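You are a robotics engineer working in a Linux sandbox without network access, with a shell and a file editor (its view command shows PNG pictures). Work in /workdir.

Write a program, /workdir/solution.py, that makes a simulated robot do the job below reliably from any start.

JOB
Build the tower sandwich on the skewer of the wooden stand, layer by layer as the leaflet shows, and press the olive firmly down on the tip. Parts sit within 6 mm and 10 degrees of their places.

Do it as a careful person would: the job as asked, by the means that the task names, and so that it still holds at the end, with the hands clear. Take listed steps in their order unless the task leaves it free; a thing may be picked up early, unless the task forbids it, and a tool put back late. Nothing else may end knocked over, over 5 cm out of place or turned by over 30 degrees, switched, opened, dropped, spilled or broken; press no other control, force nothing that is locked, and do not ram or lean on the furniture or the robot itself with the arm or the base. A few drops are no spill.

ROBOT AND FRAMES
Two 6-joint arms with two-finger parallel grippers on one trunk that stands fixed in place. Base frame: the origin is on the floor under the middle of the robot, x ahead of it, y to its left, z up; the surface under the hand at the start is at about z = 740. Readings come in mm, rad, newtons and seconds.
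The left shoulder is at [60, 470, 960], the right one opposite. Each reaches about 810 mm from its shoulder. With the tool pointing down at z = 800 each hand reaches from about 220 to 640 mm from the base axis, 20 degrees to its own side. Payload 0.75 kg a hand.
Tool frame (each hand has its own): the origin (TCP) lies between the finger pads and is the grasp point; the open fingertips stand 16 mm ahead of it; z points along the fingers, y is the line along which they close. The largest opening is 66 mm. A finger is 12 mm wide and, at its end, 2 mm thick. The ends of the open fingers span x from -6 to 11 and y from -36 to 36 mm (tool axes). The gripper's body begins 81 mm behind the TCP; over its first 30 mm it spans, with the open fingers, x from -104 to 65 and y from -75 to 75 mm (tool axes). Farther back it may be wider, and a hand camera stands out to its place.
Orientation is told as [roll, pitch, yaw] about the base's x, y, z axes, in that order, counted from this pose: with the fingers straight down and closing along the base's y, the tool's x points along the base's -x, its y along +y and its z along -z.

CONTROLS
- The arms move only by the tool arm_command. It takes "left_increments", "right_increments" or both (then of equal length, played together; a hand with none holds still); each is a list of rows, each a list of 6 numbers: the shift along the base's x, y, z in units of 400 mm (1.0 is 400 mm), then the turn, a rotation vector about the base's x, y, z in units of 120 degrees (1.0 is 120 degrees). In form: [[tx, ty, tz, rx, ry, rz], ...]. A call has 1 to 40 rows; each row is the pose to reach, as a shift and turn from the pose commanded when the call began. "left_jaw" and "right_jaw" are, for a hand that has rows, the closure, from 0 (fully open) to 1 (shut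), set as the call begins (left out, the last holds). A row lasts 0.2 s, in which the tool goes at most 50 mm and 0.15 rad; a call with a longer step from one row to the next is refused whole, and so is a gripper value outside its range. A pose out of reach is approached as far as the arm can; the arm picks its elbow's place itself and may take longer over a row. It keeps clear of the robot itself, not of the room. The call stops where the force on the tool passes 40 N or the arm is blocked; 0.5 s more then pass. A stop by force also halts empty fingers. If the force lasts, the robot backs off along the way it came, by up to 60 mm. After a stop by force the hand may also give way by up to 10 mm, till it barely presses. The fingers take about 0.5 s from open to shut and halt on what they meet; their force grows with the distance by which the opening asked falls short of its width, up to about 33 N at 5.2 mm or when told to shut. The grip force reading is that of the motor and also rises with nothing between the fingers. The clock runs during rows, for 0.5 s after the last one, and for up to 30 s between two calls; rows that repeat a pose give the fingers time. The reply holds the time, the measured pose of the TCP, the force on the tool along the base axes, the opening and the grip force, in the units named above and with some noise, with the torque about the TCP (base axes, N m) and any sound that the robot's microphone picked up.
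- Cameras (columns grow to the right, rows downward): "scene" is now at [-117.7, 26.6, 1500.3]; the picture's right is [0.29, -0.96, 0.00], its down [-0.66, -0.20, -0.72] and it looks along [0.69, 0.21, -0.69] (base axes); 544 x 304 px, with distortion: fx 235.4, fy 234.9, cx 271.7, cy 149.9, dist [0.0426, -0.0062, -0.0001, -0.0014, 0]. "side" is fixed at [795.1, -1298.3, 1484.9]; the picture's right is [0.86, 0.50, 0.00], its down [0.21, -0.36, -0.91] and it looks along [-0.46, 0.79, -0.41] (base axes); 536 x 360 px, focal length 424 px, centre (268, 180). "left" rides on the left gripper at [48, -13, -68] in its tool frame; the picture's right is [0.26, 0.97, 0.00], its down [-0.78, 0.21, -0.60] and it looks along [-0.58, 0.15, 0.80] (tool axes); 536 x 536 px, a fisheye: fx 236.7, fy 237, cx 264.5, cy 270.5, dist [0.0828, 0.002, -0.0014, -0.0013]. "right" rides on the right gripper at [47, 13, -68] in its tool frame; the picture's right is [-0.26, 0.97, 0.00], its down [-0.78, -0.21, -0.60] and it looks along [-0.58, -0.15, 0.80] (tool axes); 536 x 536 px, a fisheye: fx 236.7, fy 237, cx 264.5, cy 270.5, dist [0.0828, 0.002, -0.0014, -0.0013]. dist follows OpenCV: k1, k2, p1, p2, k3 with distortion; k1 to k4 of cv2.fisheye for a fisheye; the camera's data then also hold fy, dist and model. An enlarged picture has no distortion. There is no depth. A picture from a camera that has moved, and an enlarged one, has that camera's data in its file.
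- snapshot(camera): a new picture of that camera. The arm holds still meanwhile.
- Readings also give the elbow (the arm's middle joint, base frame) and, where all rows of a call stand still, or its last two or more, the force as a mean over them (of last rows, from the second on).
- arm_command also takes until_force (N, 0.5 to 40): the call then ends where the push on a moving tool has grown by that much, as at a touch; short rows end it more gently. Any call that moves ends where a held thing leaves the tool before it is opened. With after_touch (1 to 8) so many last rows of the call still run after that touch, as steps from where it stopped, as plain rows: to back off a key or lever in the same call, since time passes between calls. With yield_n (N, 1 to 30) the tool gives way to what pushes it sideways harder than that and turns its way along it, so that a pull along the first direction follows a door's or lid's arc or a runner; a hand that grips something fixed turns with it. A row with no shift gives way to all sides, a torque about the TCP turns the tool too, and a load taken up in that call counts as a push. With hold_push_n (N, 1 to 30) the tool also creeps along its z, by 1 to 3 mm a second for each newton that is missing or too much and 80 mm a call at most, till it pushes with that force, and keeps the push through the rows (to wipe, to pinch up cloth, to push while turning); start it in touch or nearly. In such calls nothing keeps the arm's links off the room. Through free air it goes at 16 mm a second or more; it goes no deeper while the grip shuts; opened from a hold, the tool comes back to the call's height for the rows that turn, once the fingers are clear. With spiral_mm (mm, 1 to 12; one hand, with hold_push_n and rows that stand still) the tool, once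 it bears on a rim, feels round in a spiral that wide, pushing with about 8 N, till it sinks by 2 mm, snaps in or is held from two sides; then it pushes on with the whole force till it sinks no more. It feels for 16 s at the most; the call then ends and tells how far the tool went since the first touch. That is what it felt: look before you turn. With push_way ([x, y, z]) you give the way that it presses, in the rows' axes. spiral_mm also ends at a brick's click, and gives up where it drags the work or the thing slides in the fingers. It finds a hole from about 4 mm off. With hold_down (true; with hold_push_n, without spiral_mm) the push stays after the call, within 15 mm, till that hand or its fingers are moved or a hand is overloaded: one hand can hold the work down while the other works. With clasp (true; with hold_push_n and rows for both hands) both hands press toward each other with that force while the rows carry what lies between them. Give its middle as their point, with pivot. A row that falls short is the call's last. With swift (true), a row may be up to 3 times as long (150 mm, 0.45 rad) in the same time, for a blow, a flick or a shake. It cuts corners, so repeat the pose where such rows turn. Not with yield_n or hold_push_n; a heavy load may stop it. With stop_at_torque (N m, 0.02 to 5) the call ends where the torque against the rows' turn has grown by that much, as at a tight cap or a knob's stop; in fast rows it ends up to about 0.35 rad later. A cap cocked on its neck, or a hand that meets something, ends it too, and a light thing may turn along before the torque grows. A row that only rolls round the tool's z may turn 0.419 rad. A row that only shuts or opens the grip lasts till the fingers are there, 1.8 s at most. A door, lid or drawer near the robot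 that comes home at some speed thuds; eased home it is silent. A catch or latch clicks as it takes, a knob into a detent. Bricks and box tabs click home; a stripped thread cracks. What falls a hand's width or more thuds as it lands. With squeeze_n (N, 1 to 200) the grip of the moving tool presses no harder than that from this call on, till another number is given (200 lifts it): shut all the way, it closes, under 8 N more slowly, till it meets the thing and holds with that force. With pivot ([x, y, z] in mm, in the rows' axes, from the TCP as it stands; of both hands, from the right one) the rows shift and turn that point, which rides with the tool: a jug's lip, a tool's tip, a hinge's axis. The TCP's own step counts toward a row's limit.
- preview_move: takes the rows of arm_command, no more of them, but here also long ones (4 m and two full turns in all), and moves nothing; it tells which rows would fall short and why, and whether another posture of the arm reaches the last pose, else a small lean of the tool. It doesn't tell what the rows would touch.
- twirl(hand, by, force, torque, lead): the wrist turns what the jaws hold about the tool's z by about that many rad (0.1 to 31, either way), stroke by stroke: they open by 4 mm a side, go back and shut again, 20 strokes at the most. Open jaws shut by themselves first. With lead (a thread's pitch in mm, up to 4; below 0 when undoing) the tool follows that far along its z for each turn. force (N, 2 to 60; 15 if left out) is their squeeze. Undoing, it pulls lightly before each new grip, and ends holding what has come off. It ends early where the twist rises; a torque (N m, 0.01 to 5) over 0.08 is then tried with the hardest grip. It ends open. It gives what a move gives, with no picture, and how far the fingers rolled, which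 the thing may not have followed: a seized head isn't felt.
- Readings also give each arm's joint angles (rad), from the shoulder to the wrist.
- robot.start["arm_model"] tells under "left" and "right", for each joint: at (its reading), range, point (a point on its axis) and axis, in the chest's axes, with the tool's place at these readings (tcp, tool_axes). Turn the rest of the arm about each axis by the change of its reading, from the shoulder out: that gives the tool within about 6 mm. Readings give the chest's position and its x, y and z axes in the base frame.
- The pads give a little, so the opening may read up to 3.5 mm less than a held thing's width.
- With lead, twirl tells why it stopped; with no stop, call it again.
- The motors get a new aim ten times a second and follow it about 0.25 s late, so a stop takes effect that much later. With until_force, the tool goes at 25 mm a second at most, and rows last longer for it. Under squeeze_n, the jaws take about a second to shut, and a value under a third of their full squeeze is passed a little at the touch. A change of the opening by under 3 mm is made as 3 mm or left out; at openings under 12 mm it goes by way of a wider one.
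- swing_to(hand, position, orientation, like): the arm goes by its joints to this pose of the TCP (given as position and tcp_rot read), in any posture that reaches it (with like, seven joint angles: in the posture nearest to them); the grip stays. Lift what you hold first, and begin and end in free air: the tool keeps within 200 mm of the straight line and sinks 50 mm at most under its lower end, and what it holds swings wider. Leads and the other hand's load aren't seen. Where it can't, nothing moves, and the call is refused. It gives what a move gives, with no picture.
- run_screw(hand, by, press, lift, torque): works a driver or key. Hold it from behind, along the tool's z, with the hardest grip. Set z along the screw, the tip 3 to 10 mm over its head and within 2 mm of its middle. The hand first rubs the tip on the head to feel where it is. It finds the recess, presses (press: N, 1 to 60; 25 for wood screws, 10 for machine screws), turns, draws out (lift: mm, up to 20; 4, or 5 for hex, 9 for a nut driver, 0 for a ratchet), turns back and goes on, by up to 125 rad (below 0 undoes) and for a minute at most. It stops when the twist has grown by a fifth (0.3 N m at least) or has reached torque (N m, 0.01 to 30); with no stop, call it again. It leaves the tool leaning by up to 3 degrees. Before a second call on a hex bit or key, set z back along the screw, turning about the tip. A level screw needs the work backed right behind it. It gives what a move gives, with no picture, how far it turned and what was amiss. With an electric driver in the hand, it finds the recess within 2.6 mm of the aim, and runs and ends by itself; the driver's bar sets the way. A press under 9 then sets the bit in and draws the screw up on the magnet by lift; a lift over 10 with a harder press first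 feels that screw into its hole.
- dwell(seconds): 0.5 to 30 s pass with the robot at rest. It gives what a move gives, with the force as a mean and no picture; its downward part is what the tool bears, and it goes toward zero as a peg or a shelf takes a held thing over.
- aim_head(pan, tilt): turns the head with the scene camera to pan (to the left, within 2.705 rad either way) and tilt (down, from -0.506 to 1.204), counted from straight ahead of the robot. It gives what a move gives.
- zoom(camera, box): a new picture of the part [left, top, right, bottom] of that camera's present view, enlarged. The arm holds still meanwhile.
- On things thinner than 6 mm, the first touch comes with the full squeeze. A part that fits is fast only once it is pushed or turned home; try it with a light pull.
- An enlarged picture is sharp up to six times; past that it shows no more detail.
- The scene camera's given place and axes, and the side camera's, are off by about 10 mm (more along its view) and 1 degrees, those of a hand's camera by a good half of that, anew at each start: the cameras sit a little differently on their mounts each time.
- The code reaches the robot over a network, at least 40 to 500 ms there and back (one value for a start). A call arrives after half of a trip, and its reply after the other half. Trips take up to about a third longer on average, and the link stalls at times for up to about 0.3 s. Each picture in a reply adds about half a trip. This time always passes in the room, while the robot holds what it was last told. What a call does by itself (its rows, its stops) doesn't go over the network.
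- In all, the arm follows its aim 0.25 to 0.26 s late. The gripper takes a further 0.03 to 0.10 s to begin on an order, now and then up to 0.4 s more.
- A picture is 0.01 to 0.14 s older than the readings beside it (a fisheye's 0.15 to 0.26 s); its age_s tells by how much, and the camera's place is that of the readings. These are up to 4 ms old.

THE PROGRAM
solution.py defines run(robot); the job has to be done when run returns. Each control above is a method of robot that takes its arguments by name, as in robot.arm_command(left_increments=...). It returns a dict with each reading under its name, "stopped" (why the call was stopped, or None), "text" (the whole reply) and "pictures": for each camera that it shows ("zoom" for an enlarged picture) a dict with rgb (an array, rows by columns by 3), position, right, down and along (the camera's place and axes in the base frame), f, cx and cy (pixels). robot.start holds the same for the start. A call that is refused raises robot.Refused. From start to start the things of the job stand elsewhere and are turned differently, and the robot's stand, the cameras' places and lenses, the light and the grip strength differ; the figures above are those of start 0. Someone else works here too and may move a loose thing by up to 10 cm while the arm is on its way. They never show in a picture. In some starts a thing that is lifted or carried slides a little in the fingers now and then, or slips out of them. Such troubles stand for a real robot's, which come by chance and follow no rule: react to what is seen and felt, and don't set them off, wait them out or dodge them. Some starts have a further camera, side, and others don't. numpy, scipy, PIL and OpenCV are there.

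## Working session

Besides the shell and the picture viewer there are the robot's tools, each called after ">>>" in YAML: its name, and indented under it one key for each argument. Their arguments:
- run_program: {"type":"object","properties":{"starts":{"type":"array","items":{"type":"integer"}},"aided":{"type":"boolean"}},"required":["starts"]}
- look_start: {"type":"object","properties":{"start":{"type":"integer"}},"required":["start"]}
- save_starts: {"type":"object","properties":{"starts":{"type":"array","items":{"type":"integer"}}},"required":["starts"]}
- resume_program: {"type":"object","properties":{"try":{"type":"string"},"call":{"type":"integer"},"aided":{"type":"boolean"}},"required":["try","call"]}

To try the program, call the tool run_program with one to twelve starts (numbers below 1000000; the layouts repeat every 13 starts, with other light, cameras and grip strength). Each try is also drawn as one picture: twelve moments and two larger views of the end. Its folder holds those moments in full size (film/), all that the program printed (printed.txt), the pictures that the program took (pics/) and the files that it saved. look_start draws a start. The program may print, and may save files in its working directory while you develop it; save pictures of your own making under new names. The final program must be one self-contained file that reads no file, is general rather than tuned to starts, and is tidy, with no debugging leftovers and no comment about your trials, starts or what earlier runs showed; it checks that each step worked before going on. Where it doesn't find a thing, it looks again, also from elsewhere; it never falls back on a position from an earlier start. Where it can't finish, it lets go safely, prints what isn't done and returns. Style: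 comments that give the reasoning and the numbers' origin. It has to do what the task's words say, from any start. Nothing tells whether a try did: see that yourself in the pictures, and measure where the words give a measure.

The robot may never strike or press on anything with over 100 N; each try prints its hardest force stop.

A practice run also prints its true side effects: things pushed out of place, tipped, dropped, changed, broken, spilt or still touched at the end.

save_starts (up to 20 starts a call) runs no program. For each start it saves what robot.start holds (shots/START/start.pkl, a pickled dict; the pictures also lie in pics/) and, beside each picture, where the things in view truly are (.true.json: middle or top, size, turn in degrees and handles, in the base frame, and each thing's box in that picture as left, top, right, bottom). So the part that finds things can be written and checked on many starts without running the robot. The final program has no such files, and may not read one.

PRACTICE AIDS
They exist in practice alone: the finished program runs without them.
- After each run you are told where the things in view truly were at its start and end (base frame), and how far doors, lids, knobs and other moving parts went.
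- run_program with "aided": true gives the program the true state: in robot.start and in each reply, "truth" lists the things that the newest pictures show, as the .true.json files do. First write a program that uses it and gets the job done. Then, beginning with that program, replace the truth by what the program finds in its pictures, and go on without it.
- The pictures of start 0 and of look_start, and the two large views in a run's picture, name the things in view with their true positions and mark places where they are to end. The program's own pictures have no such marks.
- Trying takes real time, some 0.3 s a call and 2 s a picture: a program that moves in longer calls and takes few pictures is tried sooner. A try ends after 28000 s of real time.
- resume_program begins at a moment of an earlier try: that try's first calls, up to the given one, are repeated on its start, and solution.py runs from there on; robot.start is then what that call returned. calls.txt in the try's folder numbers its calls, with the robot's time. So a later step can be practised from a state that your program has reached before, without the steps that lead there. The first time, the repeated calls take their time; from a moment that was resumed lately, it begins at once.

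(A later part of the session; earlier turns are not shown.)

```bash
cd /workdir && cat dev/parts/p0_head.py dev/parts/p1_geom.py dev/parts/p2_picture.py
```

```text
"""Build the tower sandwich on the skewer. Lengths are in mm, angles in rad."""

from collections import Counter, namedtuple
from copy import copy
from functools import cache, cached_property

import cv2
import numpy as np
from scipy import ndimage
from scipy.optimize import least_squares, linear_sum_assignment
from scipy.spatial.transform import Rotation

TABLE_Z = 740.0  # given with the job
BOARD_Z = TABLE_Z + 12  # the cutting board is 12 mm thick
WORK_X, WORK_Y = (180, 880), (-540, 760)  # the part of the table that the hands can reach

# Sizes and colours of the things, measured in the cameras' pictures. A thing is a square with
# rounded corners (round where corner = width / 2) whose upper and lower edges are rounded off
# by `bevel` = (across, along its hole). Colour is hue in degrees, saturation, and brightness
# relative to the board.
Kind = namedtuple("Kind", "name width height corner bevel colour")
LARGE_TOAST = Kind("large toast", 54.3, 12, 6.5, (1.2, 1), (33.5, 0.57, 0.83))
MEDIUM_TOAST = Kind("medium toast", 44.6, 12, 5.5, (1.2, 1), (33.5, 0.57, 0.83))
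SMALL_TOAST = Kind("small toast", 33.8, 12, 4, (1.2, 1), (33.5, 0.57, 0.83))
PATTY = Kind("chicken patty", 53.5, 13, 26.75, (6, 2.5), (25, 0.64, 0.66))
CHEDDAR = Kind("cheddar", 44, 9, 3, (0.7, 0.5), (34.5, 0.76, 1.08))
TOMATO = Kind("tomato", 49.5, 9, 24.75, (1, 1), (8.5, 0.74, 0.96))
OMELETTE = Kind("omelette", 48.5, 11, 8, (2, 2), (49, 0.52, 1.06))
SAUSAGE = Kind("sausage", 41.6, 10, 20.8, (1, 1), (10, 0.37, 1.0))
CUCUMBER = Kind("cucumber", 36.6, 9, 18.3, (1, 0.7), (82, 0.25, 1.0))
FRANKFURTER = Kind("frankfurter", 24, 16, 12, (1, 1), (14.5, 0.61, 0.66))
CHERRY = Kind("cherry tomato", 26, 22, 13, (5, 11), (4, 0.8, 0.75))
OLIVE = Kind("olive", 19.3, 27, 9.65, (3.7, 13.5), (67, 0.59, 0.51))
PLATE = Kind("stand", 150, 16, 75, (3, 2), (26.5, 0.53, 0.62))  # the stand's wooden disc
PLATE_TOP = BOARD_Z + 20
TIP_Z = BOARD_Z + 245

# The leaflet's layers, from the bottom up.
RECIPE = [LARGE_TOAST, PATTY, CHEDDAR, TOMATO, LARGE_TOAST, OMELETTE, SAUSAGE, TOMATO,
          MEDIUM_TOAST, CHEDDAR, SAUSAGE, CUCUMBER, MEDIUM_TOAST, CUCUMBER, SMALL_TOAST,
          FRANKFURTER, SMALL_TOAST, CHERRY, OLIVE]
# The height of each layer's underside. The olive's blind hole takes the tip's last 12.5 mm.
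UNDERSIDES = np.cumsum([PLATE_TOP] + [kind.height for kind in RECIPE[:-1]], dtype=float)
UNDERSIDES[-1] = TIP_Z - 12.5


class Trouble(Exception):
    """A step that did not work."""


# ---------------------------------------------------------------- geometry

UP = np.array([0.0, 0.0, 1.0])
TOOL_DOWN = np.diag([-1.0, 1.0, -1.0])  # the tool's axes at roll = pitch = yaw = 0


def turn(axis, angle):
    """Rotation matrix (or a stack of them) about coordinate axis 0, 1 or 2."""
    angle = np.asarray(angle, float)
    i, j = (axis + 1) % 3, (axis + 2) % 3
    matrix = np.zeros(angle.shape + (3, 3))
    matrix[..., axis, axis] = 1
    matrix[..., i, i] = matrix[..., j, j] = np.cos(angle)
    matrix[..., j, i] = np.sin(angle)
    matrix[..., i, j] = -np.sin(angle)
    return matrix


def from_rotvec(vector):
    return cv2.Rodrigues(np.array(vector, float))[0]


def to_rotvec(matrix):
    return Rotation.from_matrix(matrix).as_rotvec()


def pose(rotation=np.eye(3), position=(0, 0, 0)):
    """4 x 4 pose (or a stack of them)."""
    result = np.zeros(np.shape(rotation)[:-2] + (4, 4))
    result[..., :3, :3], result[..., :3, 3], result[..., 3, 3] = rotation, position, 1
    return result


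def shifted(frame, shift):
    return pose(frame[:3, :3], frame[:3, 3] + shift)


def nudged(frame, step):
    """The pose after a shift step[:3] and a turn step[3:] about its own origin."""
    return pose(from_rotvec(step[3:6]) @ frame[:3, :3], frame[:3, 3] + step[:3])


def gap(start, end):
    """The step for nudged() that leads from one pose to another."""
    return np.r_[end[:3, 3] - start[:3, 3], to_rotvec(end[:3, :3] @ start[:3, :3].T)]


def place(frame, points):
    """Points given in a frame (or a stack of frames), in the frame's parent."""
    return points @ np.swapaxes(frame[..., :3, :3], -1, -2) + frame[..., None, :3, 3]


def unit(vectors):
    return vectors / np.linalg.norm(vectors, axis=-1, keepdims=True)


def angle_between(a, b):
    return np.arccos(np.clip(np.sum(unit(a) * unit(b), axis=-1), -1, 1))


def leaning(yaw, lean):
    """Tool axes with the fingers leaning from straight down toward the heading yaw."""
    return turn(2, yaw) @ turn(1, -lean) @ TOOL_DOWN


class Chain:
    """One arm's kinematics, with sizes and ranges taken from robot.start["arm_model"].

    Its own six angles: heading, upper arm's rise, elbow's bend, forearm's roll,
    wrist's bend, hand's roll. The last three axes meet, so the inverse is closed.
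    """

    AXES = (2, 1, 1, 0, 1, 0)
    SENSE = np.array([1, -1, 1, 1, 1, 1])
    READINGS = [0, 1, 3, 4, 5, 6]  # the third of the seven readings is a fixed joint
    LINK_TO_TOOL = np.array([[0.0, 0, 1], [0, 1, 0], [-1, 0, 0]])

    def __init__(self, model, chest):
        points = np.array(model["point"])[[1, 3, 5]] + chest
        tcp = np.array(model["tcp"]) + chest
        self.shoulder = points[0]
        self.lengths = np.linalg.norm(np.diff(np.vstack([points, tcp]), axis=0), axis=1)
        at = np.array(model["at"])[self.READINGS]
        angles = self.inverse(pose(np.array(model["tool_axes"]).T, tcp))
        given_axes = np.array(model["axis"])[self.READINGS]
        self.sign = np.sign(np.sum(self.links(angles)[2] * given_axes, axis=1))
        self.zero = angles - self.sign * at
        ranges = np.array(model["range"])[self.READINGS]
        self.low, self.high = np.sort(self.zero + self.sign * ranges.T, axis=0)

    def from_readings(self, readings):
        return self.zero + self.sign * np.array(readings)[self.READINGS]

    def links(self, angles):
        """Tool pose, a point on each joint's axis, and the axes; angles may be a stack."""
        rotation, point, points, axes = np.eye(3), self.shoulder, [], []
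        reach = (0, self.lengths[0], self.lengths[1], 0, 0, self.lengths[2])
        for joint, axis in enumerate(self.AXES):
            rotation = rotation @ turn(axis, self.SENSE[joint] * angles[..., joint])
            axes.append(self.SENSE[joint] * rotation[..., axis])
            points.append(np.broadcast_to(point, axes[-1].shape))
            point = point + reach[joint] * rotation[..., 0]
        return pose(rotation @ self.LINK_TO_TOOL, point), np.stack(points, -2), np.stack(axes, -2)

    def forward(self, angles):
        return self.links(angles)[0]

    def inverse(self, tool):
        """Elbow-up angles with the wrist bent downward; NaN where out of reach."""
        upper, fore, hand = self.lengths
        wrist = tool[..., :3, 3] - hand * tool[..., :3, 2] - self.shoulder
        span = np.linalg.norm(wrist, axis=-1)
        cosine = (span ** 2 - upper ** 2 - fore ** 2) / (2 * upper * fore)
        bend = np.arccos(np.where(np.abs(cosine) <= 1, cosine, np.nan))
        heading = np.arctan2(wrist[..., 1], wrist[..., 0])
        rise = (np.arcsin(wrist[..., 2] / span)
                + np.arctan2(fore * np.sin(bend), upper + fore * np.cos(bend)))
        forearm = turn(2, heading) @ turn(1, bend - rise)
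        rest = np.swapaxes(forearm, -1, -2) @ tool[..., :3, :3] @ self.LINK_TO_TOOL.T
        return np.stack([heading, rise, bend, np.arctan2(rest[..., 1, 0], -rest[..., 2, 0]),
                         np.arccos(np.clip(rest[..., 0, 0], -1, 1)),
                         np.arctan2(rest[..., 0, 1], rest[..., 0, 2])], axis=-1)

    def levers(self, angles):
        """Lever (m) of the hand's weight about each joint, which makes it sag."""
        tool, points, axes = self.links(angles)
        middle = (tool[..., :3, 3] + points[..., 5, :]) / 2
        return np.sum(axes * np.cross(middle[..., None, :] - points, -UP), axis=-1) / 1000


# ---------------------------------------------------------------- pictures

def tint_of(rgb):
    """A camera's colour cast: board, table and walls are all grey or white."""
    pixels = rgb.reshape(-1, 3).astype(float)
    pixels = pixels[(pixels.min(axis=1) > 80) & (pixels.max(axis=1) < 245)]
    tint = np.median(pixels / pixels.mean(axis=1, keepdims=True), axis=0)
    return tint.astype(np.float32)


class Picture:
    """A picture without colour cast, with its lens and the camera's pose."""

    def __init__(self, data, tint):
        rgb = data["rgb"].astype(np.float32)
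        # Burnt-out white has lost the cast, so it must not be corrected.
        burnt = np.clip((rgb.max(axis=2, keepdims=True) - 245) / 10, 0, 1)
        burnt *= np.clip((rgb.min(axis=2, keepdims=True) - 200) / 20, 0, 1)
        self.rgb = rgb / tint * (1 - burnt) + burnt * rgb.mean(axis=2, keepdims=True)
        u, _, vt = np.linalg.svd(np.array([data["right"], data["down"], data["along"]]).T)
        self.given = pose(u @ vt, data["position"])  # as the robot believes it
        self.frame = self.given  # as calibrated
        self.focal = np.array([data["f"], data.get("fy", data["f"])])
        self.centre = np.array([data["cx"], data["cy"]])
        self.model = data.get("model")
        self.dist = np.array(data.get("dist", []), float)
        self.size = np.array(self.rgb.shape[1::-1])

    def lens(self, local):
        """Pixels of points in the camera's own axes."""
        if self.model == "fisheye":
            radius = np.hypot(local[:, 0], local[:, 1]) + 1e-9
            theta = np.arctan2(radius, local[:, 2])
            bent = theta * np.polyval(np.r_[self.dist[::-1], 1], theta ** 2)
            flat = local[:, :2] * (bent / radius)[:, None]
        else:
            flat = local[:, :2] / np.maximum(local[:, 2:], 1e-3)
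            if self.model == "radial":
                flat = cv2.projectPoints(np.c_[flat, np.ones(len(flat))], np.zeros(3),
                                         np.zeros(3), np.eye(3), self.dist)[0][:, 0]
        return flat * self.focal + self.centre

    def project(self, points):
        return self.lens((np.atleast_2d(points) - self.frame[:3, 3]) @ self.frame[:3, :3])

    def bearings(self, pixels):
        """Unit rays of pixels in the camera's own axes."""
        flat = (np.atleast_2d(pixels) - self.centre) / self.focal
        if self.model == "fisheye":
            theta = bent = np.linalg.norm(flat, axis=1) + 1e-9
            for _ in range(12):
                theta = bent / np.polyval(np.r_[self.dist[::-1], 1], theta ** 2)
            return np.c_[flat * (np.sin(theta) / bent)[:, None], np.cos(theta)]
        if self.model == "radial":
            flat = cv2.undistortPoints(flat[:, None], np.eye(3), self.dist)[:, 0]
        return unit(np.c_[flat, np.ones(len(flat))])

    def rays(self, pixels):
        return self.bearings(pixels) @ self.frame[:3, :3].T

    def on_level(self, pixels, height):
        """Where the pixels' rays meet a level plane."""
        rays, eye = self.rays(pixels), self.frame[:3, 3]
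        return eye + rays * ((height - eye[2]) / np.minimum(rays[:, 2:], -1e-6))

    def shows(self, pixels, margin=0):
        inside = np.all((pixels >= margin) & (pixels <= self.size - 1 - margin), axis=1)
        if self.model == "fisheye":  # its image circle ends about 285 px from the middle
            inside &= np.linalg.norm(pixels - self.centre, axis=1) < 280 - margin
        return inside

    def sample(self, pixels, image=None):
        """Interpolated values at an array of pixels whose last axis is (column, row)."""
        grid = np.asarray(pixels, np.float32)
        grid = grid if grid.ndim == 3 else grid[None]
        values = cv2.remap(self.rgb if image is None else image, grid[..., 0], grid[..., 1],
                           cv2.INTER_LINEAR, borderMode=cv2.BORDER_REPLICATE)
        return values if np.ndim(pixels) == 3 else values[0]

    @cached_property
    def smooth(self):
        return cv2.GaussianBlur(self.rgb, (0, 0), 0.8)

    @cached_property
    def tinge(self):
        """How coloured each pixel is: over 1 for food and wood, next to 0 for board, steel,
        shadows and the robot.

        Blurred reflections in the steel reach a saturation of 0.2 and the palest warm food has
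        0.3. Cucumber is paler still, but nothing else on the table is green.
        """
        red, green, blue = np.moveaxis(self.smooth, 2, 0)
        top = np.maximum(red, green) + 40  # damps the grain of dark parts
        return np.maximum((red - np.minimum(green, blue)) / 0.235,
                          (green - (red + blue) / 2) / 0.07) / top

    @cached_property
    def vivid(self):
        return ndimage.binary_opening(self.tinge > 1, np.ones((3, 3)))

    @cached_property
    def white(self):
        """Brightness of the board, the brightest large thing in view."""
        return np.percentile(self.rgb.mean(axis=2), 90)

    def changes(self, earlier):
        """Mask of what has changed since a picture of the same view. The two most alike
        neighbours in the tower differ by a quarter in brightness or in one colour."""
        ratio = np.log((self.smooth + 20) / (earlier.smooth + 20))
        ratio -= np.median(ratio[::4, ::4], axis=(0, 1))  # the exposure isn't steady
        return np.abs(ratio).max(axis=2) > 0.12


def stitch(wide, tiles):
    """One sharp picture of the table, from the scene camera's place but looking straight down.

    At the table one pixel is one millimetre. The tiles' exposure is matched to the wide view.
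    """
    eye = wide.given[:3, 3]
    size = (WORK_Y[1] - WORK_Y[0], WORK_X[1] - WORK_X[0])
    mosaic = Picture({"rgb": np.zeros((size[1], size[0], 3)), "position": eye,
                      "right": [0, -1, 0], "down": [-1, 0, 0], "along": [0, 0, -1],
                      "f": eye[2] - BOARD_Z, "cx": WORK_Y[1] - eye[1], "cy": WORK_X[1] - eye[0]},
                     np.ones(3, np.float32))
    columns, rows = np.meshgrid(np.arange(size[0]), np.arange(size[1]))
    rays = mosaic.rays(np.c_[columns.ravel(), rows.ravel()])
    coarse = wide.lens(rays.reshape(*rows.shape, 3)[::10, ::10].reshape(-1, 3) @ wide.given[:3, :3])
    total, weights = np.zeros_like(mosaic.rgb), np.zeros(rows.shape, np.float32)
    for tile in tiles:
        pixels = tile.lens(rays @ tile.given[:3, :3]).reshape(*rows.shape, 2)
        weight = np.clip(np.minimum(pixels, tile.size - 1 - pixels).min(axis=2) - 1, 0, 40)
        warped = tile.sample(pixels)
        shared = weight[::10, ::10].ravel() > 0
        if shared.any():
            level = wide.sample(coarse[shared]).sum(axis=1) + 1
            gain = np.median(level / (warped[::10, ::10].reshape(-1, 3)[shared].sum(axis=1) + 1))
            total += warped * (gain * weight[..., None])
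            weights += weight
    mosaic.rgb = (total / np.maximum(weights, 1e-3)[..., None]).astype(np.float32)
    return mosaic
```

```bash
cd /workdir && cat dev/parts/p3_shapes.py
```

```text
# ---------------------------------------------------------------- finding things

def is_square(kind):
    return kind.corner < kind.width / 2


def is_stout(kind):
    """Whether a thing can also lie on its side."""
    return kind.height > 0.6 * kind.width


def chamfer_of(kind):
    """Depth of the chamfer at the ends of a thing's hole."""
    return 0 if kind is CHERRY else 1.2


@cache
def vertices(kind):
    """Points on a thing's convex surface, in its own frame; its hole runs along z."""
    steps = 5 if is_square(kind) else 12
    arc = np.concatenate([np.linspace(0, np.pi / 2, steps) + i * np.pi / 2 for i in range(4)])
    middles = np.repeat([[1, 1], [-1, 1], [-1, -1], [1, -1]], steps, axis=0)
    rings = []
    # Cherry tomato and olive are ellipsoids whose ends are cut off.
    slopes = np.linspace(0, 0.9, 6) if kind in (CHERRY, OLIVE) else np.linspace(0, np.pi / 2, 3)
    for slope in slopes:
        inset = kind.bevel[0] * (1 - np.cos(slope)) / (1 - np.cos(slopes[-1]))
        level = kind.height / 2 - kind.bevel[1] * (1 - np.sin(slope) / np.sin(slopes[-1]))
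        ring = (middles * (kind.width / 2 - kind.corner)
                + np.c_[np.cos(arc), np.sin(arc)] * (kind.corner - inset))
        rings += [np.c_[ring, np.full(len(ring), side * level)] for side in (-1, 1)]
    return np.vstack(rings)


class Blob:
    """A connected patch of colour in a picture."""

    def __init__(self, picture, window, mask):
        self.picture, self.window, self.mask = picture, window, mask
        self.corner = np.array([window[1].start, window[0].start])
        self.area = mask.sum()
        self.middle = np.array(ndimage.center_of_mass(mask))[::-1] + self.corner
        self.depth = ndimage.distance_transform_edt(np.pad(mask, 1))[1:-1, 1:-1]
        inner = picture.rgb[window][self.depth > 0.3 * self.depth.max()]
        self.hsv = cv2.cvtColor(np.median(inner, axis=0)[None, None], cv2.COLOR_RGB2HSV)[0, 0]

    def colour_cost(self, kind, white=None):
        """Squared distance from a kind's colour, in units of the cameras' spread."""
        hue, saturation, brightness = kind.colour
        cost = (((self.hsv[0] - hue + 180) % 360 - 180) / (3 + 0.1 * hue)) ** 2
        cost += ((self.hsv[1] - saturation) / 0.09) ** 2
        return cost + ((np.log(self.hsv[2] / white / brightness) / 0.2) ** 2 if white else 0)

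    @cached_property
    def hole(self):
        """Pixel of the middle of the dark hole, or None. Side walls and toast's stripes are dark
        too, but only the hole is bright all round: it is a pit that could be filled with light."""
        value = self.picture.smooth[self.window].max(axis=2)
        filled, before = np.where(self.depth > 0.2 * self.depth.max() + 1, value.max(), value), None
        while not np.array_equal(filled, before):
            filled, before = np.maximum(cv2.erode(filled, np.ones((3, 3))), value), filled
        pit = 1 - (value + 1) / (filled + 1)
        if pit.max() < 0.3:
            return None
        weight = np.clip(pit / pit.max() - 0.2, 0, 0.4)
        parts = ndimage.label(weight > 0)[0]
        weight *= parts == parts.ravel()[pit.argmax()]
        return np.array(ndimage.center_of_mass(weight))[::-1] + self.corner

    @cached_property
    def rim(self):
        """Pixels of the outline, each moved to the steepest change of colour across it."""
        contours = cv2.findContours(np.pad(self.mask, 1).astype(np.uint8), cv2.RETR_EXTERNAL,
                                    cv2.CHAIN_APPROX_NONE)[0]
        line = max(contours, key=len)[:, 0] - 1.0 + self.corner
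        line = ndimage.gaussian_filter1d(line, 1.5, axis=0, mode="wrap")
        along = np.roll(line, -2, axis=0) - np.roll(line, 2, axis=0)
        pick = slice(None, None, len(line) // 150 + 1)
        line, normal = line[pick], unit(along[pick, ::-1] * [-1, 1] + 1e-9)
        reach = np.linspace(-1, 1, 21) * max(3.5, np.sqrt(self.area) / 35)
        profile = self.picture.sample(line[:, None] + normal[:, None] * reach[:, None],
                                      self.picture.smooth)
        slope = np.linalg.norm(profile[:, 2:] - profile[:, :-2], axis=2)
        weight = np.maximum(slope - 0.7 * slope.max(axis=1, keepdims=True), 0) + 1e-9
        line = line + normal * (weight @ reach[1:-1] / weight.sum(axis=1))[:, None]
        sharp = slope.max(axis=1) > 6  # the rim of a reflection is no edge
        return line[sharp & self.picture.shows(line, 5)]


def find_blobs(picture, mask=None, least=60):
    labels = ndimage.label(ndimage.binary_fill_holes(picture.vivid if mask is None else mask))[0]
    patches = [(window, labels[window] == number + 1)
               for number, window in enumerate(ndimage.find_objects(labels))]
    return [Blob(picture, window, patch) for window, patch in patches if patch.sum() >= least]


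def outside_hull(points, corners):
    """Signed distance of 2-D points from the convex hull of some corners."""
    hull = corners[cv2.convexHull(corners.astype(np.float32), returnPoints=False)[:, 0]]
    edges = np.roll(hull, -1, axis=0) - hull
    lengths = np.linalg.norm(edges, axis=1)
    real = lengths > 1e-3
    normals = edges[real, ::-1] * [1, -1] / lengths[real, None]
    return (points @ normals.T - np.sum(normals * hull[real], axis=1)).max(axis=1)


def mouth_of(kind, frame, eye):
    """Where the hole looks dark: at the foot of the nearer chamfer."""
    facing = np.sign((eye - frame[:3, 3]) @ frame[:3, 2])
    return frame[:3, 3] + frame[:3, 2] * facing * (kind.height / 2 - chamfer_of(kind))


class Outline:
    """A blob's rim and hole, as rays against which a thing's pose is measured."""

    def __init__(self, blob, near, with_hole=True):
        picture = blob.picture
        self.eye = picture.frame[:3, 3]
        self.range = np.linalg.norm(near - self.eye)
        ahead = (near - self.eye) / self.range
        across = unit(np.cross(ahead, np.eye(3)[np.argmin(np.abs(ahead))]))
        self.axes = np.array([across, np.cross(ahead, across), ahead]).T
        self.points = self.flatten(picture.rays(blob.rim))
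        self.hole = None if blob.hole is None else self.flatten(picture.rays(blob.hole))[0]
        # An edge is good to half a pixel, and no thing is shaped truer than to 0.3 mm.
        self.noise = np.hypot(0.5 * self.range / picture.focal[0], 0.3)
        # Neighbouring rim points err alike, so a whole rim counts as 30 measurements.
        self.weights = np.r_[np.full(len(self.points), 30 / len(self.points)), [3 * with_hole] * 2]

    def flatten(self, directions):
        local = directions @ self.axes
        return local[:, :2] * (self.range / np.maximum(local[:, 2:], 1e-3))

    def misses(self, kind, frame):
        """How far each rim point lies outside the silhouette, and the hole off its place,
        in units of their noise."""
        rim = outside_hull(self.points, self.flatten(place(frame, vertices(kind)) - self.eye))
        if kind in (OLIVE, PLATE):  # they have no hole on top
            hole = np.zeros(2)
        elif self.hole is None:  # it should show within about 50 degrees of its axis
            hole = np.full(2, 20 * max(abs(frame[:3, 2] @ self.axes[:, 2]) - 0.65, 0))
        else:
            hole = (self.hole - self.flatten(mouth_of(kind, frame, self.eye)[None] - self.eye)[0])
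            hole = hole / (0.5 + self.noise)
        return np.r_[rim / self.noise, hole]


def fit_pose(kind, prior, outlines, spread, ground=None):
    """The pose whose silhouettes fit best, and the misfit (0: perfect, over 1: poor).

    `spread` is how far each of the six parts of the pose may be from `prior`;
    `ground` is the level on which the thing rests, if that is known.
    """
    spread = np.array(spread, float)
    weights = np.concatenate([outline.weights for outline in outlines])

    def misses(step):
        frame = nudged(prior, step)
        afloat = 0 if ground is None else place(frame, vertices(kind))[:, 2].min() - ground
        return np.concatenate([o.misses(kind, frame) for o in outlines] + [[afloat / 0.1]])

    step, probe = np.zeros(6), np.array([0.05] * 3 + [0.002] * 3)
    for scale in (12, 8, 5, 3, 2, 2, 1.5, 1.5, 1.5, 1.5):  # outliers count less and less
        miss = misses(step)
        slopes = np.array([misses(step + change) - miss for change in np.diag(probe)]).T / probe
        trust = np.r_[weights / (1 + (miss[:-1] / scale) ** 2) ** (1 if scale > 2 else 2), 1]
        stiffness = slopes.T @ (slopes * trust[:, None]) + np.diag(spread ** -2)
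        damping = np.diag([0.02] * 3 + [20] * 3)
        step = step - np.linalg.solve(stiffness + damping,
                                      slopes.T @ (trust * miss) + step / spread ** 2)
    return nudged(prior, step), np.average(np.log1p(misses(step)[:-1] ** 2), weights=weights)


class Piece:
    """A thing of a known kind and its pose; z of the pose runs along the hole."""

    def __init__(self, kind, frame, blob=None):
        self.kind, self.frame, self.blob = kind, frame, blob

    @property
    def middle(self):
        return self.frame[:3, 3]

    @property
    def axis(self):
        return self.frame[:3, 2]

    @property
    def tilt(self):
        return np.arccos(min(abs(self.axis[2]), 1))

    @property
    def surface(self):
        return place(self.frame, vertices(self.kind))

    def __str__(self):
        return "%s at (%.0f, %.0f, %.0f)" % (self.kind.name, *self.middle)


# A way to rest: on which box, how tilted and toward which headings, and leaning on which other box.
Attitude = namedtuple("Attitude", "handicap floor tilt headings prop")


def attitudes(kind, supports, on_level):
    """The ways a thing can rest on the supports, with its middle on a line of sight."""
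    ways = []
    for floor in supports:
        spot = on_level(floor.top + kind.height / 2)
        props = [box for box in supports if box.top > floor.top + 3]
        outside = sideways([floor] + props, spot)
        if outside[0] > 8 or np.any(outside[1:] < -8):
            continue
        handicap = 0.2 * (floor.top > BOARD_Z)
        ways.append(Attitude(handicap, floor, 0, [0], None))
        if is_stout(kind):  # seen aslant, an upright olive has the outline of one that lies
            ways.append(Attitude(handicap + (0.5 if kind is OLIVE else 0.1), floor, np.pi / 2,
                                 np.arange(8) * np.pi / 8, None))
        for prop, apart in zip(props, outside[1:]):
            if apart < 0.7 * kind.width + 8:
                slope = sideways([prop], spot + np.eye(3)[:2])[:, 0] - apart
                ways += [Attitude(handicap + 0.1, floor, tilt, [np.arctan2(slope[1], slope[0])], prop)
                         for tilt in (0.4, 0.8)]
    return ways


def unrest(kind, frame, way, supports):
    """By how many mm a pose hangs beside its floor, reaches into a support, or misses its prop."""
    middle, axis, surface = frame[:3, 3], frame[:3, 2], place(frame, vertices(kind))
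    sunk = np.minimum(-sideways(supports, surface), np.array(supports)[:, 6] - surface[:, 2:]).max()
    amiss = max(sideways([way.floor], middle)[0], sunk)
    if way.prop:  # the prop's edge lies in the plane of the underside
        apart = sideways([way.prop], middle)[0]
        edge = middle - apart * turn(2, way.headings[0])[:, 0] + (way.prop.top - middle[2]) * UP
        amiss = max(amiss, abs((middle - edge) @ axis - kind.height / 2))
    return amiss


def explain(kind, outlines, supports):
    """The likeliest resting pose of a thing of this kind with these outlines, and its misfit."""
    eye, ahead = outlines[0].eye, outlines[0].axes[:, 2]

    def on_level(height):
        return eye + ahead * (height - eye[2]) / ahead[2]

    found = [(np.inf, None)]
    for way in attitudes(kind, supports, on_level):
        starts, ground = [], way.floor.top
        for heading in way.headings:
            for spin in np.arange(6) * np.pi / 12 if is_square(kind) else [0]:
                rotation = turn(2, heading) @ turn(1, way.tilt) @ turn(2, spin)
                starts.append(pose(rotation, on_level(ground - (vertices(kind) @ rotation[2]).min())))
        start = min(starts, key=lambda frame: np.abs(outlines[0].misses(kind, frame)[:-2]).mean())
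        sway = 0.3 if way.prop else 0.001
        frame, misfit = fit_pose(kind, start, outlines, [30, 30, 10, sway, sway, 1], ground)
        found.append((misfit + way.handicap + 0.15 * max(unrest(kind, frame, way, supports) - 2, 0), frame))
    misfit, frame = min(found, key=lambda entry: entry[0])
    return frame, misfit


def identify(blobs, wanted, white, supports):
    """Share the wanted kinds out among the blobs by colour, size and shape."""
    worst = 45
    costs, pieces = np.full((len(blobs), len(wanted)), worst, float), {}
    for row, blob in enumerate(blobs):
        if len(blob.rim) < 15:
            continue
        outline = Outline(blob, blob.picture.on_level(blob.middle, BOARD_Z + 2)[0])
        size = np.ptp(outline.points, axis=0).max()
        for kind in dict.fromkeys(wanted):
            cost = blob.colour_cost(kind, white)
            if cost < 25 and 0.7 < size / max(kind.width, kind.height) < 1.7:
                frame, misfit = explain(kind, [outline], supports)
                pieces[row, kind] = Piece(kind, frame, blob)
                costs[row, [other == kind for other in wanted]] = min(cost + 12 * misfit, worst)
    return [pieces[row, wanted[column]] for row, column in zip(*linear_sum_assignment(costs))
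            if costs[row, column] < worst]


def outline_of(picture, piece, leeway):
    """A piece's outline in a close picture, within `leeway` mm of where it is expected."""
    corners = picture.project(piece.surface)
    scale = picture.focal[0] / np.linalg.norm(piece.middle - picture.frame[:3, 3])
    expected = np.zeros(picture.rgb.shape[:2], np.uint8)
    cv2.fillConvexPoly(expected, cv2.convexHull(corners.astype(np.int32)), 1)
    near = cv2.distanceTransform(1 - expected, cv2.DIST_L2, 3) < leeway * scale
    hue, _, value = cv2.split(cv2.cvtColor(picture.smooth, cv2.COLOR_RGB2HSV))
    # Glossy sides mirror the board, and are then pale but bright.
    pale = (picture.tinge > 0.5) & (value > 0.6 * picture.white)
    pale = ndimage.binary_opening(pale, np.ones((7, 7)))
    alike = np.abs((hue - piece.kind.colour[0] + 180) % 360 - 180) < 14 + 0.5 * piece.kind.colour[0]
    blobs = [blob for blob in find_blobs(picture, (picture.vivid | pale) & alike & near, expected.sum() / 4)
             if len(blob.rim) > 20]
    if not blobs:
        raise Trouble(f"the {piece.kind.name} isn't where it should be")
    blob = max(blobs, key=lambda blob: expected[blob.window][blob.mask].sum())
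    ray = picture.rays(blob.middle)[0]
    # From straight above one sees through the hole of a flat piece, so it needn't be dark.
    return Outline(blob, picture.frame[:3, 3] + ray * picture.focal[0] / scale, is_stout(piece.kind))
```

```bash
cd /workdir && cat dev/parts/p4_arm.py dev/parts/p5_calib.py
```

```text
# ---------------------------------------------------------------- moving

WIDEST = 66  # the fingers' largest opening

# An obstacle: an upright prism from the floor to `top`, with rounded corners.
Box = namedtuple("Box", "x y yaw half_x half_y corner top")


def post(x, y, radius, top):
    return Box(x, y, 0, radius, radius, radius, top)


# What the arms refuse to enter of the robot's own body: its base plate and two pillars.
BODY = [Box(0, 0, 0, 200, 900, 0, 828), post(60, 470, 115, 1000), post(60, -470, 115, 1000)]


def box_around(piece):
    kind, top = piece.kind, piece.surface[:, 2].max()
    if piece.tilt > 0.15:
        reach = np.linalg.norm((piece.surface - piece.middle)[:, :2], axis=1).max()
        return post(*piece.middle[:2], reach, top)
    yaw = np.arctan2(piece.frame[1, 0], piece.frame[0, 0])
    return Box(*piece.middle[:2], yaw, kind.width / 2, kind.width / 2, kind.corner, top)


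def sideways(boxes, points):
    """Level distance of each point from each box (last axis); negative inside."""
    x, y, yaw, half_x, half_y, corner, _ = np.array(boxes).T
    dx, dy = points[..., 0, None] - x, points[..., 1, None] - y
    a = np.abs(dx * np.cos(yaw) + dy * np.sin(yaw)) - half_x + corner
    b = np.abs(dy * np.cos(yaw) - dx * np.sin(yaw)) - half_y + corner
    return np.hypot(np.maximum(a, 0), np.maximum(b, 0)) + np.minimum(np.maximum(a, b), 0) - corner


def clearance(boxes, centres, radii, table=True):
    """Least gap between a set of balls (or each of a stack of sets) and the boxes or table."""
    side, above = sideways(boxes, centres), centres[..., 2, None] - np.array(boxes)[:, 6]
    apart = np.where((side > 0) & (above > 0), np.hypot(side, above), np.maximum(side, above))
    floor = centres[..., 2] - TABLE_Z if table else np.inf
    return (np.minimum(apart.min(axis=-1), floor) - radii).min(axis=-1)


# The hand as the other hand's camera shows it, in the tool frame. A finger is a wedge; each
# section gives z, its span along x, and its span outward from the fingertip's inner face.
FINGER = [(14.7, -2.5, 8, 0, 2), (8, -5.5, 9.5, 0.7, 5.5), (0, -9, 11, 1.5, 9),
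          (-12, -14, 13.5, 2.5, 15), (-30, -23, 18, 4, 24), (-50, -31, 28, 6, 29),
          (-68, -24, 20, 6, 29)]
# Balls (x, y, z, radius) of the left hand: rail, hand camera, wrist, and the block on its back.
PALM = ([(-3, y, -88, 24) for y in range(-57, 58, 19)] + [(53, -13, -82, 13), (30, -8, -85, 10)]
        + [(-15, 0, -118, 30), (-15, 0, -155, 32), (0, 0, -195, 35)]
        + [(-55, 0, -122, 16)] + [(-90, y, -114, 23) for y in (-12, 0, 12)])


@cache
def hand_balls(sign, opening):
    """Balls (x, y, z, radius in the tool frame) that fill the hand; sign is +1 for the left."""
    balls = [(x, sign * y, z, radius) for x, y, z, radius in PALM]
    for z, back, front, inner, outer in FINGER:
        radius = (outer - inner) / 2
        balls += [(x, side * (opening / 2 + inner + radius), z, radius)
                  for x in (back + radius, front - radius) for side in (-1, 1)]
    return np.array(balls, float)


class Link:
    """The robot, its latest readings, and the sounds that it has heard."""

    def __init__(self, robot):
        self.robot, self.readings, self.sounds = robot, robot.start, ""
        self.tints = {name: tint_of(data["rgb"]) for name, data in robot.start["pictures"].items()}

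    def command(self, name, **arguments):
        try:
            self.readings = getattr(self.robot, name)(**arguments)
        except self.robot.Refused as refusal:
            raise Trouble(f"the robot refused {name}: {refusal}") from refusal
        self.sounds += str(self.readings.get("heard", ""))
        return self.readings["stopped"]

    def picture(self, camera, box=None):
        if box is None:
            data = self.robot.snapshot(camera=camera)["pictures"][camera]
        else:
            data = self.robot.zoom(camera=camera, box=[int(v) for v in box])["pictures"]["zoom"]
        return Picture(data, self.tints[camera])


class Arm:
    """One arm. Poses handed in and out are true ones, as far as the calibration knows."""

    # The unknown errors and their likely sizes: six joints' zeros, sag of the four loaded
    # joints (rad per m of lever), the place and tilt of the arm's foot, the camera's place and aim.
    SPREAD = np.array([0.02, 0.02, 0.02, 0.05, 0.05, 0.05, 0.005, 0.006, 0.01, 0.01,
                       1, 1, 2, 0.005, 0.005, 5, 5, 5, 0.012, 0.012, 0.012])
    LONGEST_ROW = np.array([49, 0.145])  # the robot allows 50 mm and 0.15 rad
    STRIDE = np.array([36, 0.12])  # per row, on long moves
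    # By so much, at the least, friction lets each joint stay behind its aim.
    FRICTION = np.array([0.002, 0.016, 0.005, 0.002, 0.003, 0.002])

    def __init__(self, link, side):
        self.link, self.side, self.sign = link, side, 1 if side == "left" else -1
        start = link.robot.start
        self.chain = Chain(start["arm_model"][side], np.array(start["chest position"]))
        self.errors = np.zeros(len(self.SPREAD))
        self.lead = np.zeros(6)  # how far each joint's aim is ahead of it
        self.lens = Picture(start["pictures"][side], link.tints[side])
        self.mount = np.linalg.inv(self.read) @ self.lens.given
        self.held = None  # the piece in the fingers, with its pose in the tool frame

    def reading(self, name):
        return self.link.readings[f"{self.side}_{name}"]

    @property
    def read(self):
        rotation = Rotation.from_euler("xyz", self.reading("tcp_rot")).as_matrix()
        return pose(rotation @ TOOL_DOWN, self.reading("position"))

    @property
    def angles(self):
        """The joints' own readings are coarser than the tool's, so they only tell the posture."""
        coarse, fine = self.chain.from_readings(self.reading("joint angles")), self.chain.inverse(self.read)
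        return fine if np.abs(fine - coarse).max() < 0.05 else coarse

    @property
    def tool(self):
        return self.correction(self.angles, self.errors) @ self.read

    def joint_errors(self, angles, errors):
        return errors[:6] + np.r_[0, errors[6:10], 0] * self.chain.levers(angles)

    def foot_error(self, errors):
        shoulder = self.chain.shoulder
        return pose(from_rotvec([*errors[13:15], 0]), shoulder + errors[10:13]) @ pose(position=-shoulder)

    @staticmethod
    def mount_error(errors):
        return pose(from_rotvec(errors[18:21]), errors[15:18])

    def correction(self, angles, errors):
        """Takes a pose that is read at these angles to the true one."""
        true = self.foot_error(errors) @ self.chain.forward(angles + self.joint_errors(angles, errors))
        return true @ np.linalg.inv(self.chain.forward(angles))

    @property
    def camera(self):
        """The hand camera's true pose in the tool frame."""
        return self.mount @ self.mount_error(self.errors)

    def angles_for(self, tool):
        """The angles to be read when the tool is truly at this pose (or stack of poses)."""
        true = self.chain.inverse(np.linalg.inv(self.foot_error(self.errors)) @ tool)
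        return true - self.joint_errors(true - self.errors[:6], self.errors)

    def slack(self, angles):
        """How far the posture is from the joints' stops, a straight elbow and a straight wrist."""
        low = np.maximum(self.chain.low + 0.03, [-1.9, 0, 0.38, -2.8, 0.2, -2.9])
        high = np.minimum(self.chain.high - 0.05, [1.9, 2.3, 2.6, 2.8, 2.1, 2.9])
        return np.nan_to_num(np.minimum(angles - low, high - angles), nan=-1).min(axis=-1)

    def clearance(self, boxes, angles, opening=None, table=True):
        """Least gap of hand and forearm from the boxes at these angles (or stack). With no
        opening given, the hand is taken as it is, with what it holds."""
        balls = hand_balls(self.sign, round(opening or self.reading("width")))
        if self.held and not opening:
            balls = np.vstack([balls, [*self.held.middle, 0.6 * self.held.kind.width]])
        tool, joints, _ = self.chain.links(angles + self.joint_errors(angles, self.errors))
        share = np.linspace(0, 1, 9)[:, None]
        forearm = joints[..., 2, None, :] * (1 - share) + joints[..., 4, None, :] * share
        centres = np.concatenate([place(tool, balls[:, :3]), forearm], axis=-2)
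        centres = place(self.foot_error(self.errors), centres)
        return clearance(boxes, centres, np.r_[balls[:, 3], [45] * len(share)], table)

    def follow(self, path, rest=3, opening=None, **options):
        """Move through these angles, a row each, then rest so that the soft joints settle.

        The rows are reckoned from where the tool has got to, which cancels its sag. A joint that
        turns back has its aim carried across the friction at once. Returns why it stopped, if so.
        """
        path = np.array([self.angles, *path])
        start, aims = self.chain.forward(path[0] + self.lead), []
        for before, after in zip(path, path[1:]):
            self.lead = np.clip(self.lead + 10 * (after - before), -self.FRICTION, self.FRICTION)
            last = aims[-1] if aims else start
            step = gap(last, self.chain.forward(after + self.lead))
            parts = int(np.max(np.linalg.norm(step.reshape(2, 3), axis=1) / self.LONGEST_ROW)) + 1
            aims += [nudged(last, step * (part + 1) / parts) for part in range(parts)]
        aims += [aims[-1] if aims else start] * rest
        if opening is not None:
            options[f"{self.side}_jaw"] = float(np.clip(1 - opening / WIDEST, 0, 1))
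        while aims:
            steps = [gap(start, aim) for aim in aims[:40]]
            # A row's turn is told from the call's start, and must stay below half a circle.
            count = next((i for i, s in enumerate(steps) if np.linalg.norm(s[3:]) > 2.9), 40)
            rows = np.array(steps[:count]) / ([400] * 3 + [np.radians(120)] * 3)
            stopped = self.link.command("arm_command", **options,
                                        **{f"{self.side}_increments": rows.tolist()})
            if stopped:
                return stopped
            start, aims = aims[len(rows) - 1], aims[len(rows):]
        return None

    def line(self, start, end, stride):
        """Angles along a straight line between two poses."""
        step = gap(start, end)
        size = max(np.linalg.norm(step[:3]) / stride, np.linalg.norm(step[3:]) / self.STRIDE[1])
        shares = np.linspace(0, 1, int(size) + 2)[1:]
        return self.angles_for(np.array([nudged(start, step * share) for share in shares]))

    def glide(self, target, stride=15, **options):
        """Go straight to a near pose."""
        path = self.line(self.tool, target, stride)
        if self.slack(path).min() < min(self.slack(self.angles), 0) - 0.1:
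            raise Trouble(f"the {self.side} arm can't reach that far")
        self.arrive(target, self.follow(path, **options))

    def arrive(self, target, stopped):
        """Check a move. The soft joints end up to 15 mm off; more than 30 means it fell short."""
        if stopped:
            raise Trouble(f"the {self.side} arm {stopped}")
        if np.linalg.norm(gap(target, self.tool)[:3]) > 30:
            raise Trouble(f"the {self.side} arm fell short of its aim")

    def settle(self, target, level=1.0, height=1.5, **options):
        """Go straight to a near pose, and correct what the joints' friction leaves over."""
        for _ in range(4):
            self.glide(target, **options)
            off = gap(target, self.tool)
            if np.linalg.norm(off[:2]) < level and abs(off[2]) < height:
                return
        if np.linalg.norm(off[:2]) > level + 2 or abs(off[2]) > height + 4:
            raise Trouble(f"the {self.side} arm doesn't get to its aim")

    def sweep(self, start, end, fineness=1):
        """Angles along an even move of all joints, a row's stride apart."""
        shares = np.linspace(0, 1, 9)[:, None]
        tools = self.chain.forward(start + (end - start) * shares)
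        shift = np.linalg.norm(np.diff(tools[:, :3, 3], axis=0), axis=1).max()
        twist = np.linalg.norm(np.diff(tools[:, :3, :3], axis=0), axis=(1, 2)).max() / np.sqrt(2)
        rows = max(8 * shift / self.STRIDE[0], 8 * twist / self.STRIDE[1],
                   np.abs(end - start).max() / 0.15)
        return start + (end - start) * np.linspace(0, 1, int(rows * fineness) + 2)[1:, None]

    def route(self, goal, boxes, margin):
        """Corner postures of a short way to the goal that keeps a margin from the boxes."""
        start = self.angles
        ends = self.clearance(boxes, np.array([start, goal]))
        body = min(self.clearance(BODY, np.array([start, goal]), table=False).min() - 1, 5)

        def free(a, b):
            angles = self.sweep(a, b, 2)
            tips = self.chain.forward(angles)[:, :3, 3]
            # The ends may be closer to things than the margin, which builds up from there.
            needed = np.min([np.linalg.norm(tips - self.chain.forward(end)[:3, 3], axis=1) * 0.25
                             + room - 1 for end, room in zip((start, goal), ends)], axis=0)
            return (np.all(self.clearance(boxes, angles) >= np.minimum(needed, margin))
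                    and self.clearance(BODY, angles, table=False).min() >= body)

        def detours(angles):
            tool = self.chain.forward(angles)
            inward = np.r_[unit((self.chain.shoulder - tool[:3, 3])[:2]), 0]
            found = self.chain.inverse(np.array([
                shifted(tool, up * UP + back * inward) for up in (0, 40, 90, 160, 240, 340)
                for back in (0, 60, 140, 240)]))
            return [angles] + list(found[1:][self.slack(found[1:]) > 0])

        firsts = [via for via in detours(start) if via is start or free(start, via)]
        lasts = [via for via in detours(goal) if via is goal or free(via, goal)]
        weights = np.array([3, 3, 2, 0.5, 1, 0.3])  # roughly, how far each joint moves the hand
        ways = sorted(([start, a, b, goal] for a in firsts for b in lasts), key=lambda way:
                      np.linalg.norm(np.diff(way, axis=0) * weights, axis=1).sum())
        for way in ways:
            if free(way[1], way[2]):
                return way
        raise Trouble(f"the {self.side} arm finds no free way")

    def travel(self, target, boxes, margin=20, **options):
        """Go to a far pose, round the boxes."""
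        goal = self.angles_for(target)
        if self.slack(goal) < -0.02:
            raise Trouble(f"the {self.side} arm can't reach that pose")
        for _ in range(3):
            way, path = self.route(goal, boxes, margin), []
            for a, b in zip(way, way[1:]):
                if a is not b:  # a repeated pose keeps the trailing arm from cutting the corner
                    path += path[-1:] + list(self.sweep(a, b))
            stopped = self.follow(path, **options)
            if stopped or np.linalg.norm(gap(target, self.tool)[:3]) < 30:
                break
            # A call ends at a row that is out of reach: draw the hand in a little and go on.
            self.follow([self.angles + [0, 0.1, 0.15, 0, 0, 0]], rest=0)
        self.arrive(target, stopped)

    def look(self, point=None, radius=0):
        """A picture from the hand; enlarged round a ball if one is given."""
        box = None
        if point is not None:
            self.lens.frame = self.tool @ self.camera
            middle = self.lens.project(point)[0]
            half = 250 * np.arctan2(radius, np.linalg.norm(point - self.lens.frame[:3, 3]))
            half = np.clip(half, 45, 200)  # a box of 90 px is the sharp limit of six times
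            middle = np.clip(middle, half, self.lens.size - half)
            box = np.r_[middle - half, middle + half]
        picture = self.link.picture(self.side, box)
        picture.angles = self.angles
        self.relocate(picture)
        return picture

    def relocate(self, picture):
        picture.frame = (self.correction(picture.angles, self.errors) @ picture.given
                         @ self.mount_error(self.errors))


# ---------------------------------------------------------------- calibration

SCENE_SPREAD = np.array([12, 12, 12, 0.02, 0.02, 0.02])  # the scene camera's likely error


def top_of(piece):
    return mouth_of(piece.kind, piece.frame, piece.middle + UP)


def viewpoints(arm, marks, boxes, count, draw, close=False):
    """Clear postures, as unlike each other as may be, from which many marks can be seen.

    Before the calibration the readings may be 30 mm off, so the hand stays high and plain.
    The `close` postures are like those in which it grips and threads.
    """
    tries = 8000
    spots = np.c_[draw(260, 680, tries), draw(-430, 600, tries), draw(790, 1080, tries)]
    heading = np.arctan2(*(spots - arm.chain.shoulder).T[1::-1])
    if close:
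        tools = pose(leaning(draw(-np.pi, np.pi, tries), draw(-1, -0.4, tries)), spots)
    else:
        tools = pose(leaning(heading + draw(-1.5, 1.5, tries), draw(-0.3, 0.85, tries)), spots)
    angles = arm.angles_for(tools)
    usable = arm.slack(angles) > 0.1
    tools, angles = tools[usable], angles[usable]
    in_tool = place(np.linalg.inv(tools), marks) - arm.mount[:3, 3]
    in_view = angle_between(in_tool, arm.mount[:3, 2]) < 0.95
    # The fingers hide what lies to the sides, ahead of the line to their tips.
    in_view &= (np.abs(in_tool[..., 1]) < 0.25 * np.linalg.norm(in_tool, axis=-1)) | (
        in_tool[..., 0] > -0.4 * in_tool[..., 2])
    seen = np.sum(in_view & (np.linalg.norm(in_tool, axis=-1) < 420), axis=1)
    seen[arm.clearance(boxes, angles) < (30 if close else 60)] = 0
    seen[arm.clearance(BODY, angles, table=False) < 15] = 0
    good = np.flatnonzero(seen >= min(5, np.sort(seen)[-4 * count]))
    features = np.c_[angles[good] * [1.5, 2, 2, 1, 1.5, 0.7], tools[good, 2, 3] / 150]
    chosen = [np.argmax(seen[good])]
    while len(chosen) < count:
        apart = np.linalg.norm(features[:, None] - features[chosen], axis=2)
        chosen.append(np.argmax(apart.min(axis=1)))
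    tour, here = [], arm.angles
    while chosen:
        nearest = min(chosen, key=lambda i: np.abs(angles[good[i]] - here).sum())
        chosen.remove(nearest)
        tour.append(tools[good[nearest]])
        here = angles[good[nearest]]
    return tour


def match_holes(picture, blobs, pieces, marks, search):
    """Pairs (blob, mark). With `search`, the camera's aim may be far off and is found first."""
    if not blobs:
        return []
    rays = picture.rays(np.array([blob.hole for blob in blobs]))
    wanted = unit(marks - picture.frame[:3, 3])
    alike = np.array([[blob.colour_cost(piece.kind) < 12 for piece in pieces] for blob in blobs])
    turns, gate = [np.eye(3)], 0.012
    if search:
        near = alike & (angle_between(rays[:, None], wanted) < 0.25)
        turns += [from_rotvec(np.cross(rays[i], wanted[j])) for i, j in np.argwhere(near)]
        gate = 0.08
    tables = [np.where(alike, angle_between((rays @ r.T)[:, None], wanted), 9) for r in turns]
    best = min(tables, key=lambda table: np.minimum(table.min(axis=1), gate).sum())
    return [(blobs[i], j) for i, j in enumerate(best.argmin(axis=1))
            if best[i, j] < gate and best[:, j].argmin() == i]


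def calibrate(arms, views, mosaic, pieces):
    """Fit the arms' errors so that all pictures agree on where the pieces' holes are.

    `views` holds each arm's pictures. Returns the scene camera's error, and for each arm
    how many sightings agree with the result.
    """
    first_marks = np.array([top_of(piece) for piece in pieces])
    level = np.array([piece.tilt < 0.05 for piece in pieces])
    scene_rays = mosaic.bearings(np.array([piece.blob.hole for piece in pieces]))
    holes = {id(p): [b for b in find_blobs(p, least=110) if b.area < 16000 and b.hole is not None
                     and p.shows(b.hole[None], 15)[0]] for group in views for p in group}
    spread = np.r_[Arm.SPREAD, Arm.SPREAD, SCENE_SPREAD, [20, 20, 8] * len(pieces)]
    size = len(Arm.SPREAD)

    def unpack(x):
        x = x * spread
        return (x[:2 * size].reshape(2, size), x[2 * size:2 * size + 6],
                first_marks + x[2 * size + 6:].reshape(-1, 3))

    def misses(x):
        errors, scene, marks = unpack(x)
        # A hole's middle is found to a quarter of a fisheye's pixel, or 1 mrad, and to 0.2 mm.
        groups = []
        for arm, own, (angles, given, number, mark, rays) in zip(arms, errors, sightings):
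            frames = (arm.correction(angles, own) @ given @ arm.mount_error(own))[number]
            local = np.einsum("ni,nij->nj", marks[mark] - frames[:, :3, 3], frames[:, :3, :3])
            noise = np.hypot(0.001, 0.2 / np.linalg.norm(local, axis=1, keepdims=True))
            groups.append((unit(local) - rays) / noise)
        frame = nudged(mosaic.given, scene)
        groups.append((unit((marks - frame[:3, 3]) @ frame[:3, :3]) - scene_rays) / 0.0005)
        # Level pieces lie on the board or the table, whose heights are known. That binds them
        # only loosely at first, as the overview may have taken the one for the other.
        return groups + [(marks - first_marks)[level, 2:] / (3 if search else 0.4)]

    def residuals(x, trust):
        return np.concatenate([(m * t).ravel() for m, t in zip(misses(x), trust)] + [x])

    x = np.zeros(len(spread))
    for search, scales in ((True, (60, 30, 12)), (True, (20, 8, 4)), (False, (6, 3)),
                           (False, (3, 2.5, 2.5))):
        sightings = []
        for group in views:
            rows = [(number, mark, picture.bearings(blob.hole)[0])
                    for number, picture in enumerate(group) for blob, mark in
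                    match_holes(picture, holes[id(picture)], pieces, unpack(x)[2], search)]
            if len(rows) < 10:
                return np.zeros(6), [0, 0]
            sightings.append((np.array([p.angles for p in group]),
                              np.array([p.given for p in group]), *map(np.array, zip(*rows))))
        for scale in scales:
            trust = [1 / (1 + np.sum(m ** 2, axis=1, keepdims=True) / scale ** 2)
                     for m in misses(x)]
            trust = [t * min(1, 4 / scale) for t in trust]
            x = least_squares(residuals, x, args=(trust,), max_nfev=3).x
        for arm, errors, group in zip(arms, unpack(x)[0], views):
            arm.errors = errors
            for picture in group:
                arm.relocate(picture)
    global DEV; DEV = (unpack(x), misses(x), sightings)  # DEV
    return unpack(x)[1], [np.sum(np.linalg.norm(m, axis=1) < 3) for m in misses(x)[:2]]
```

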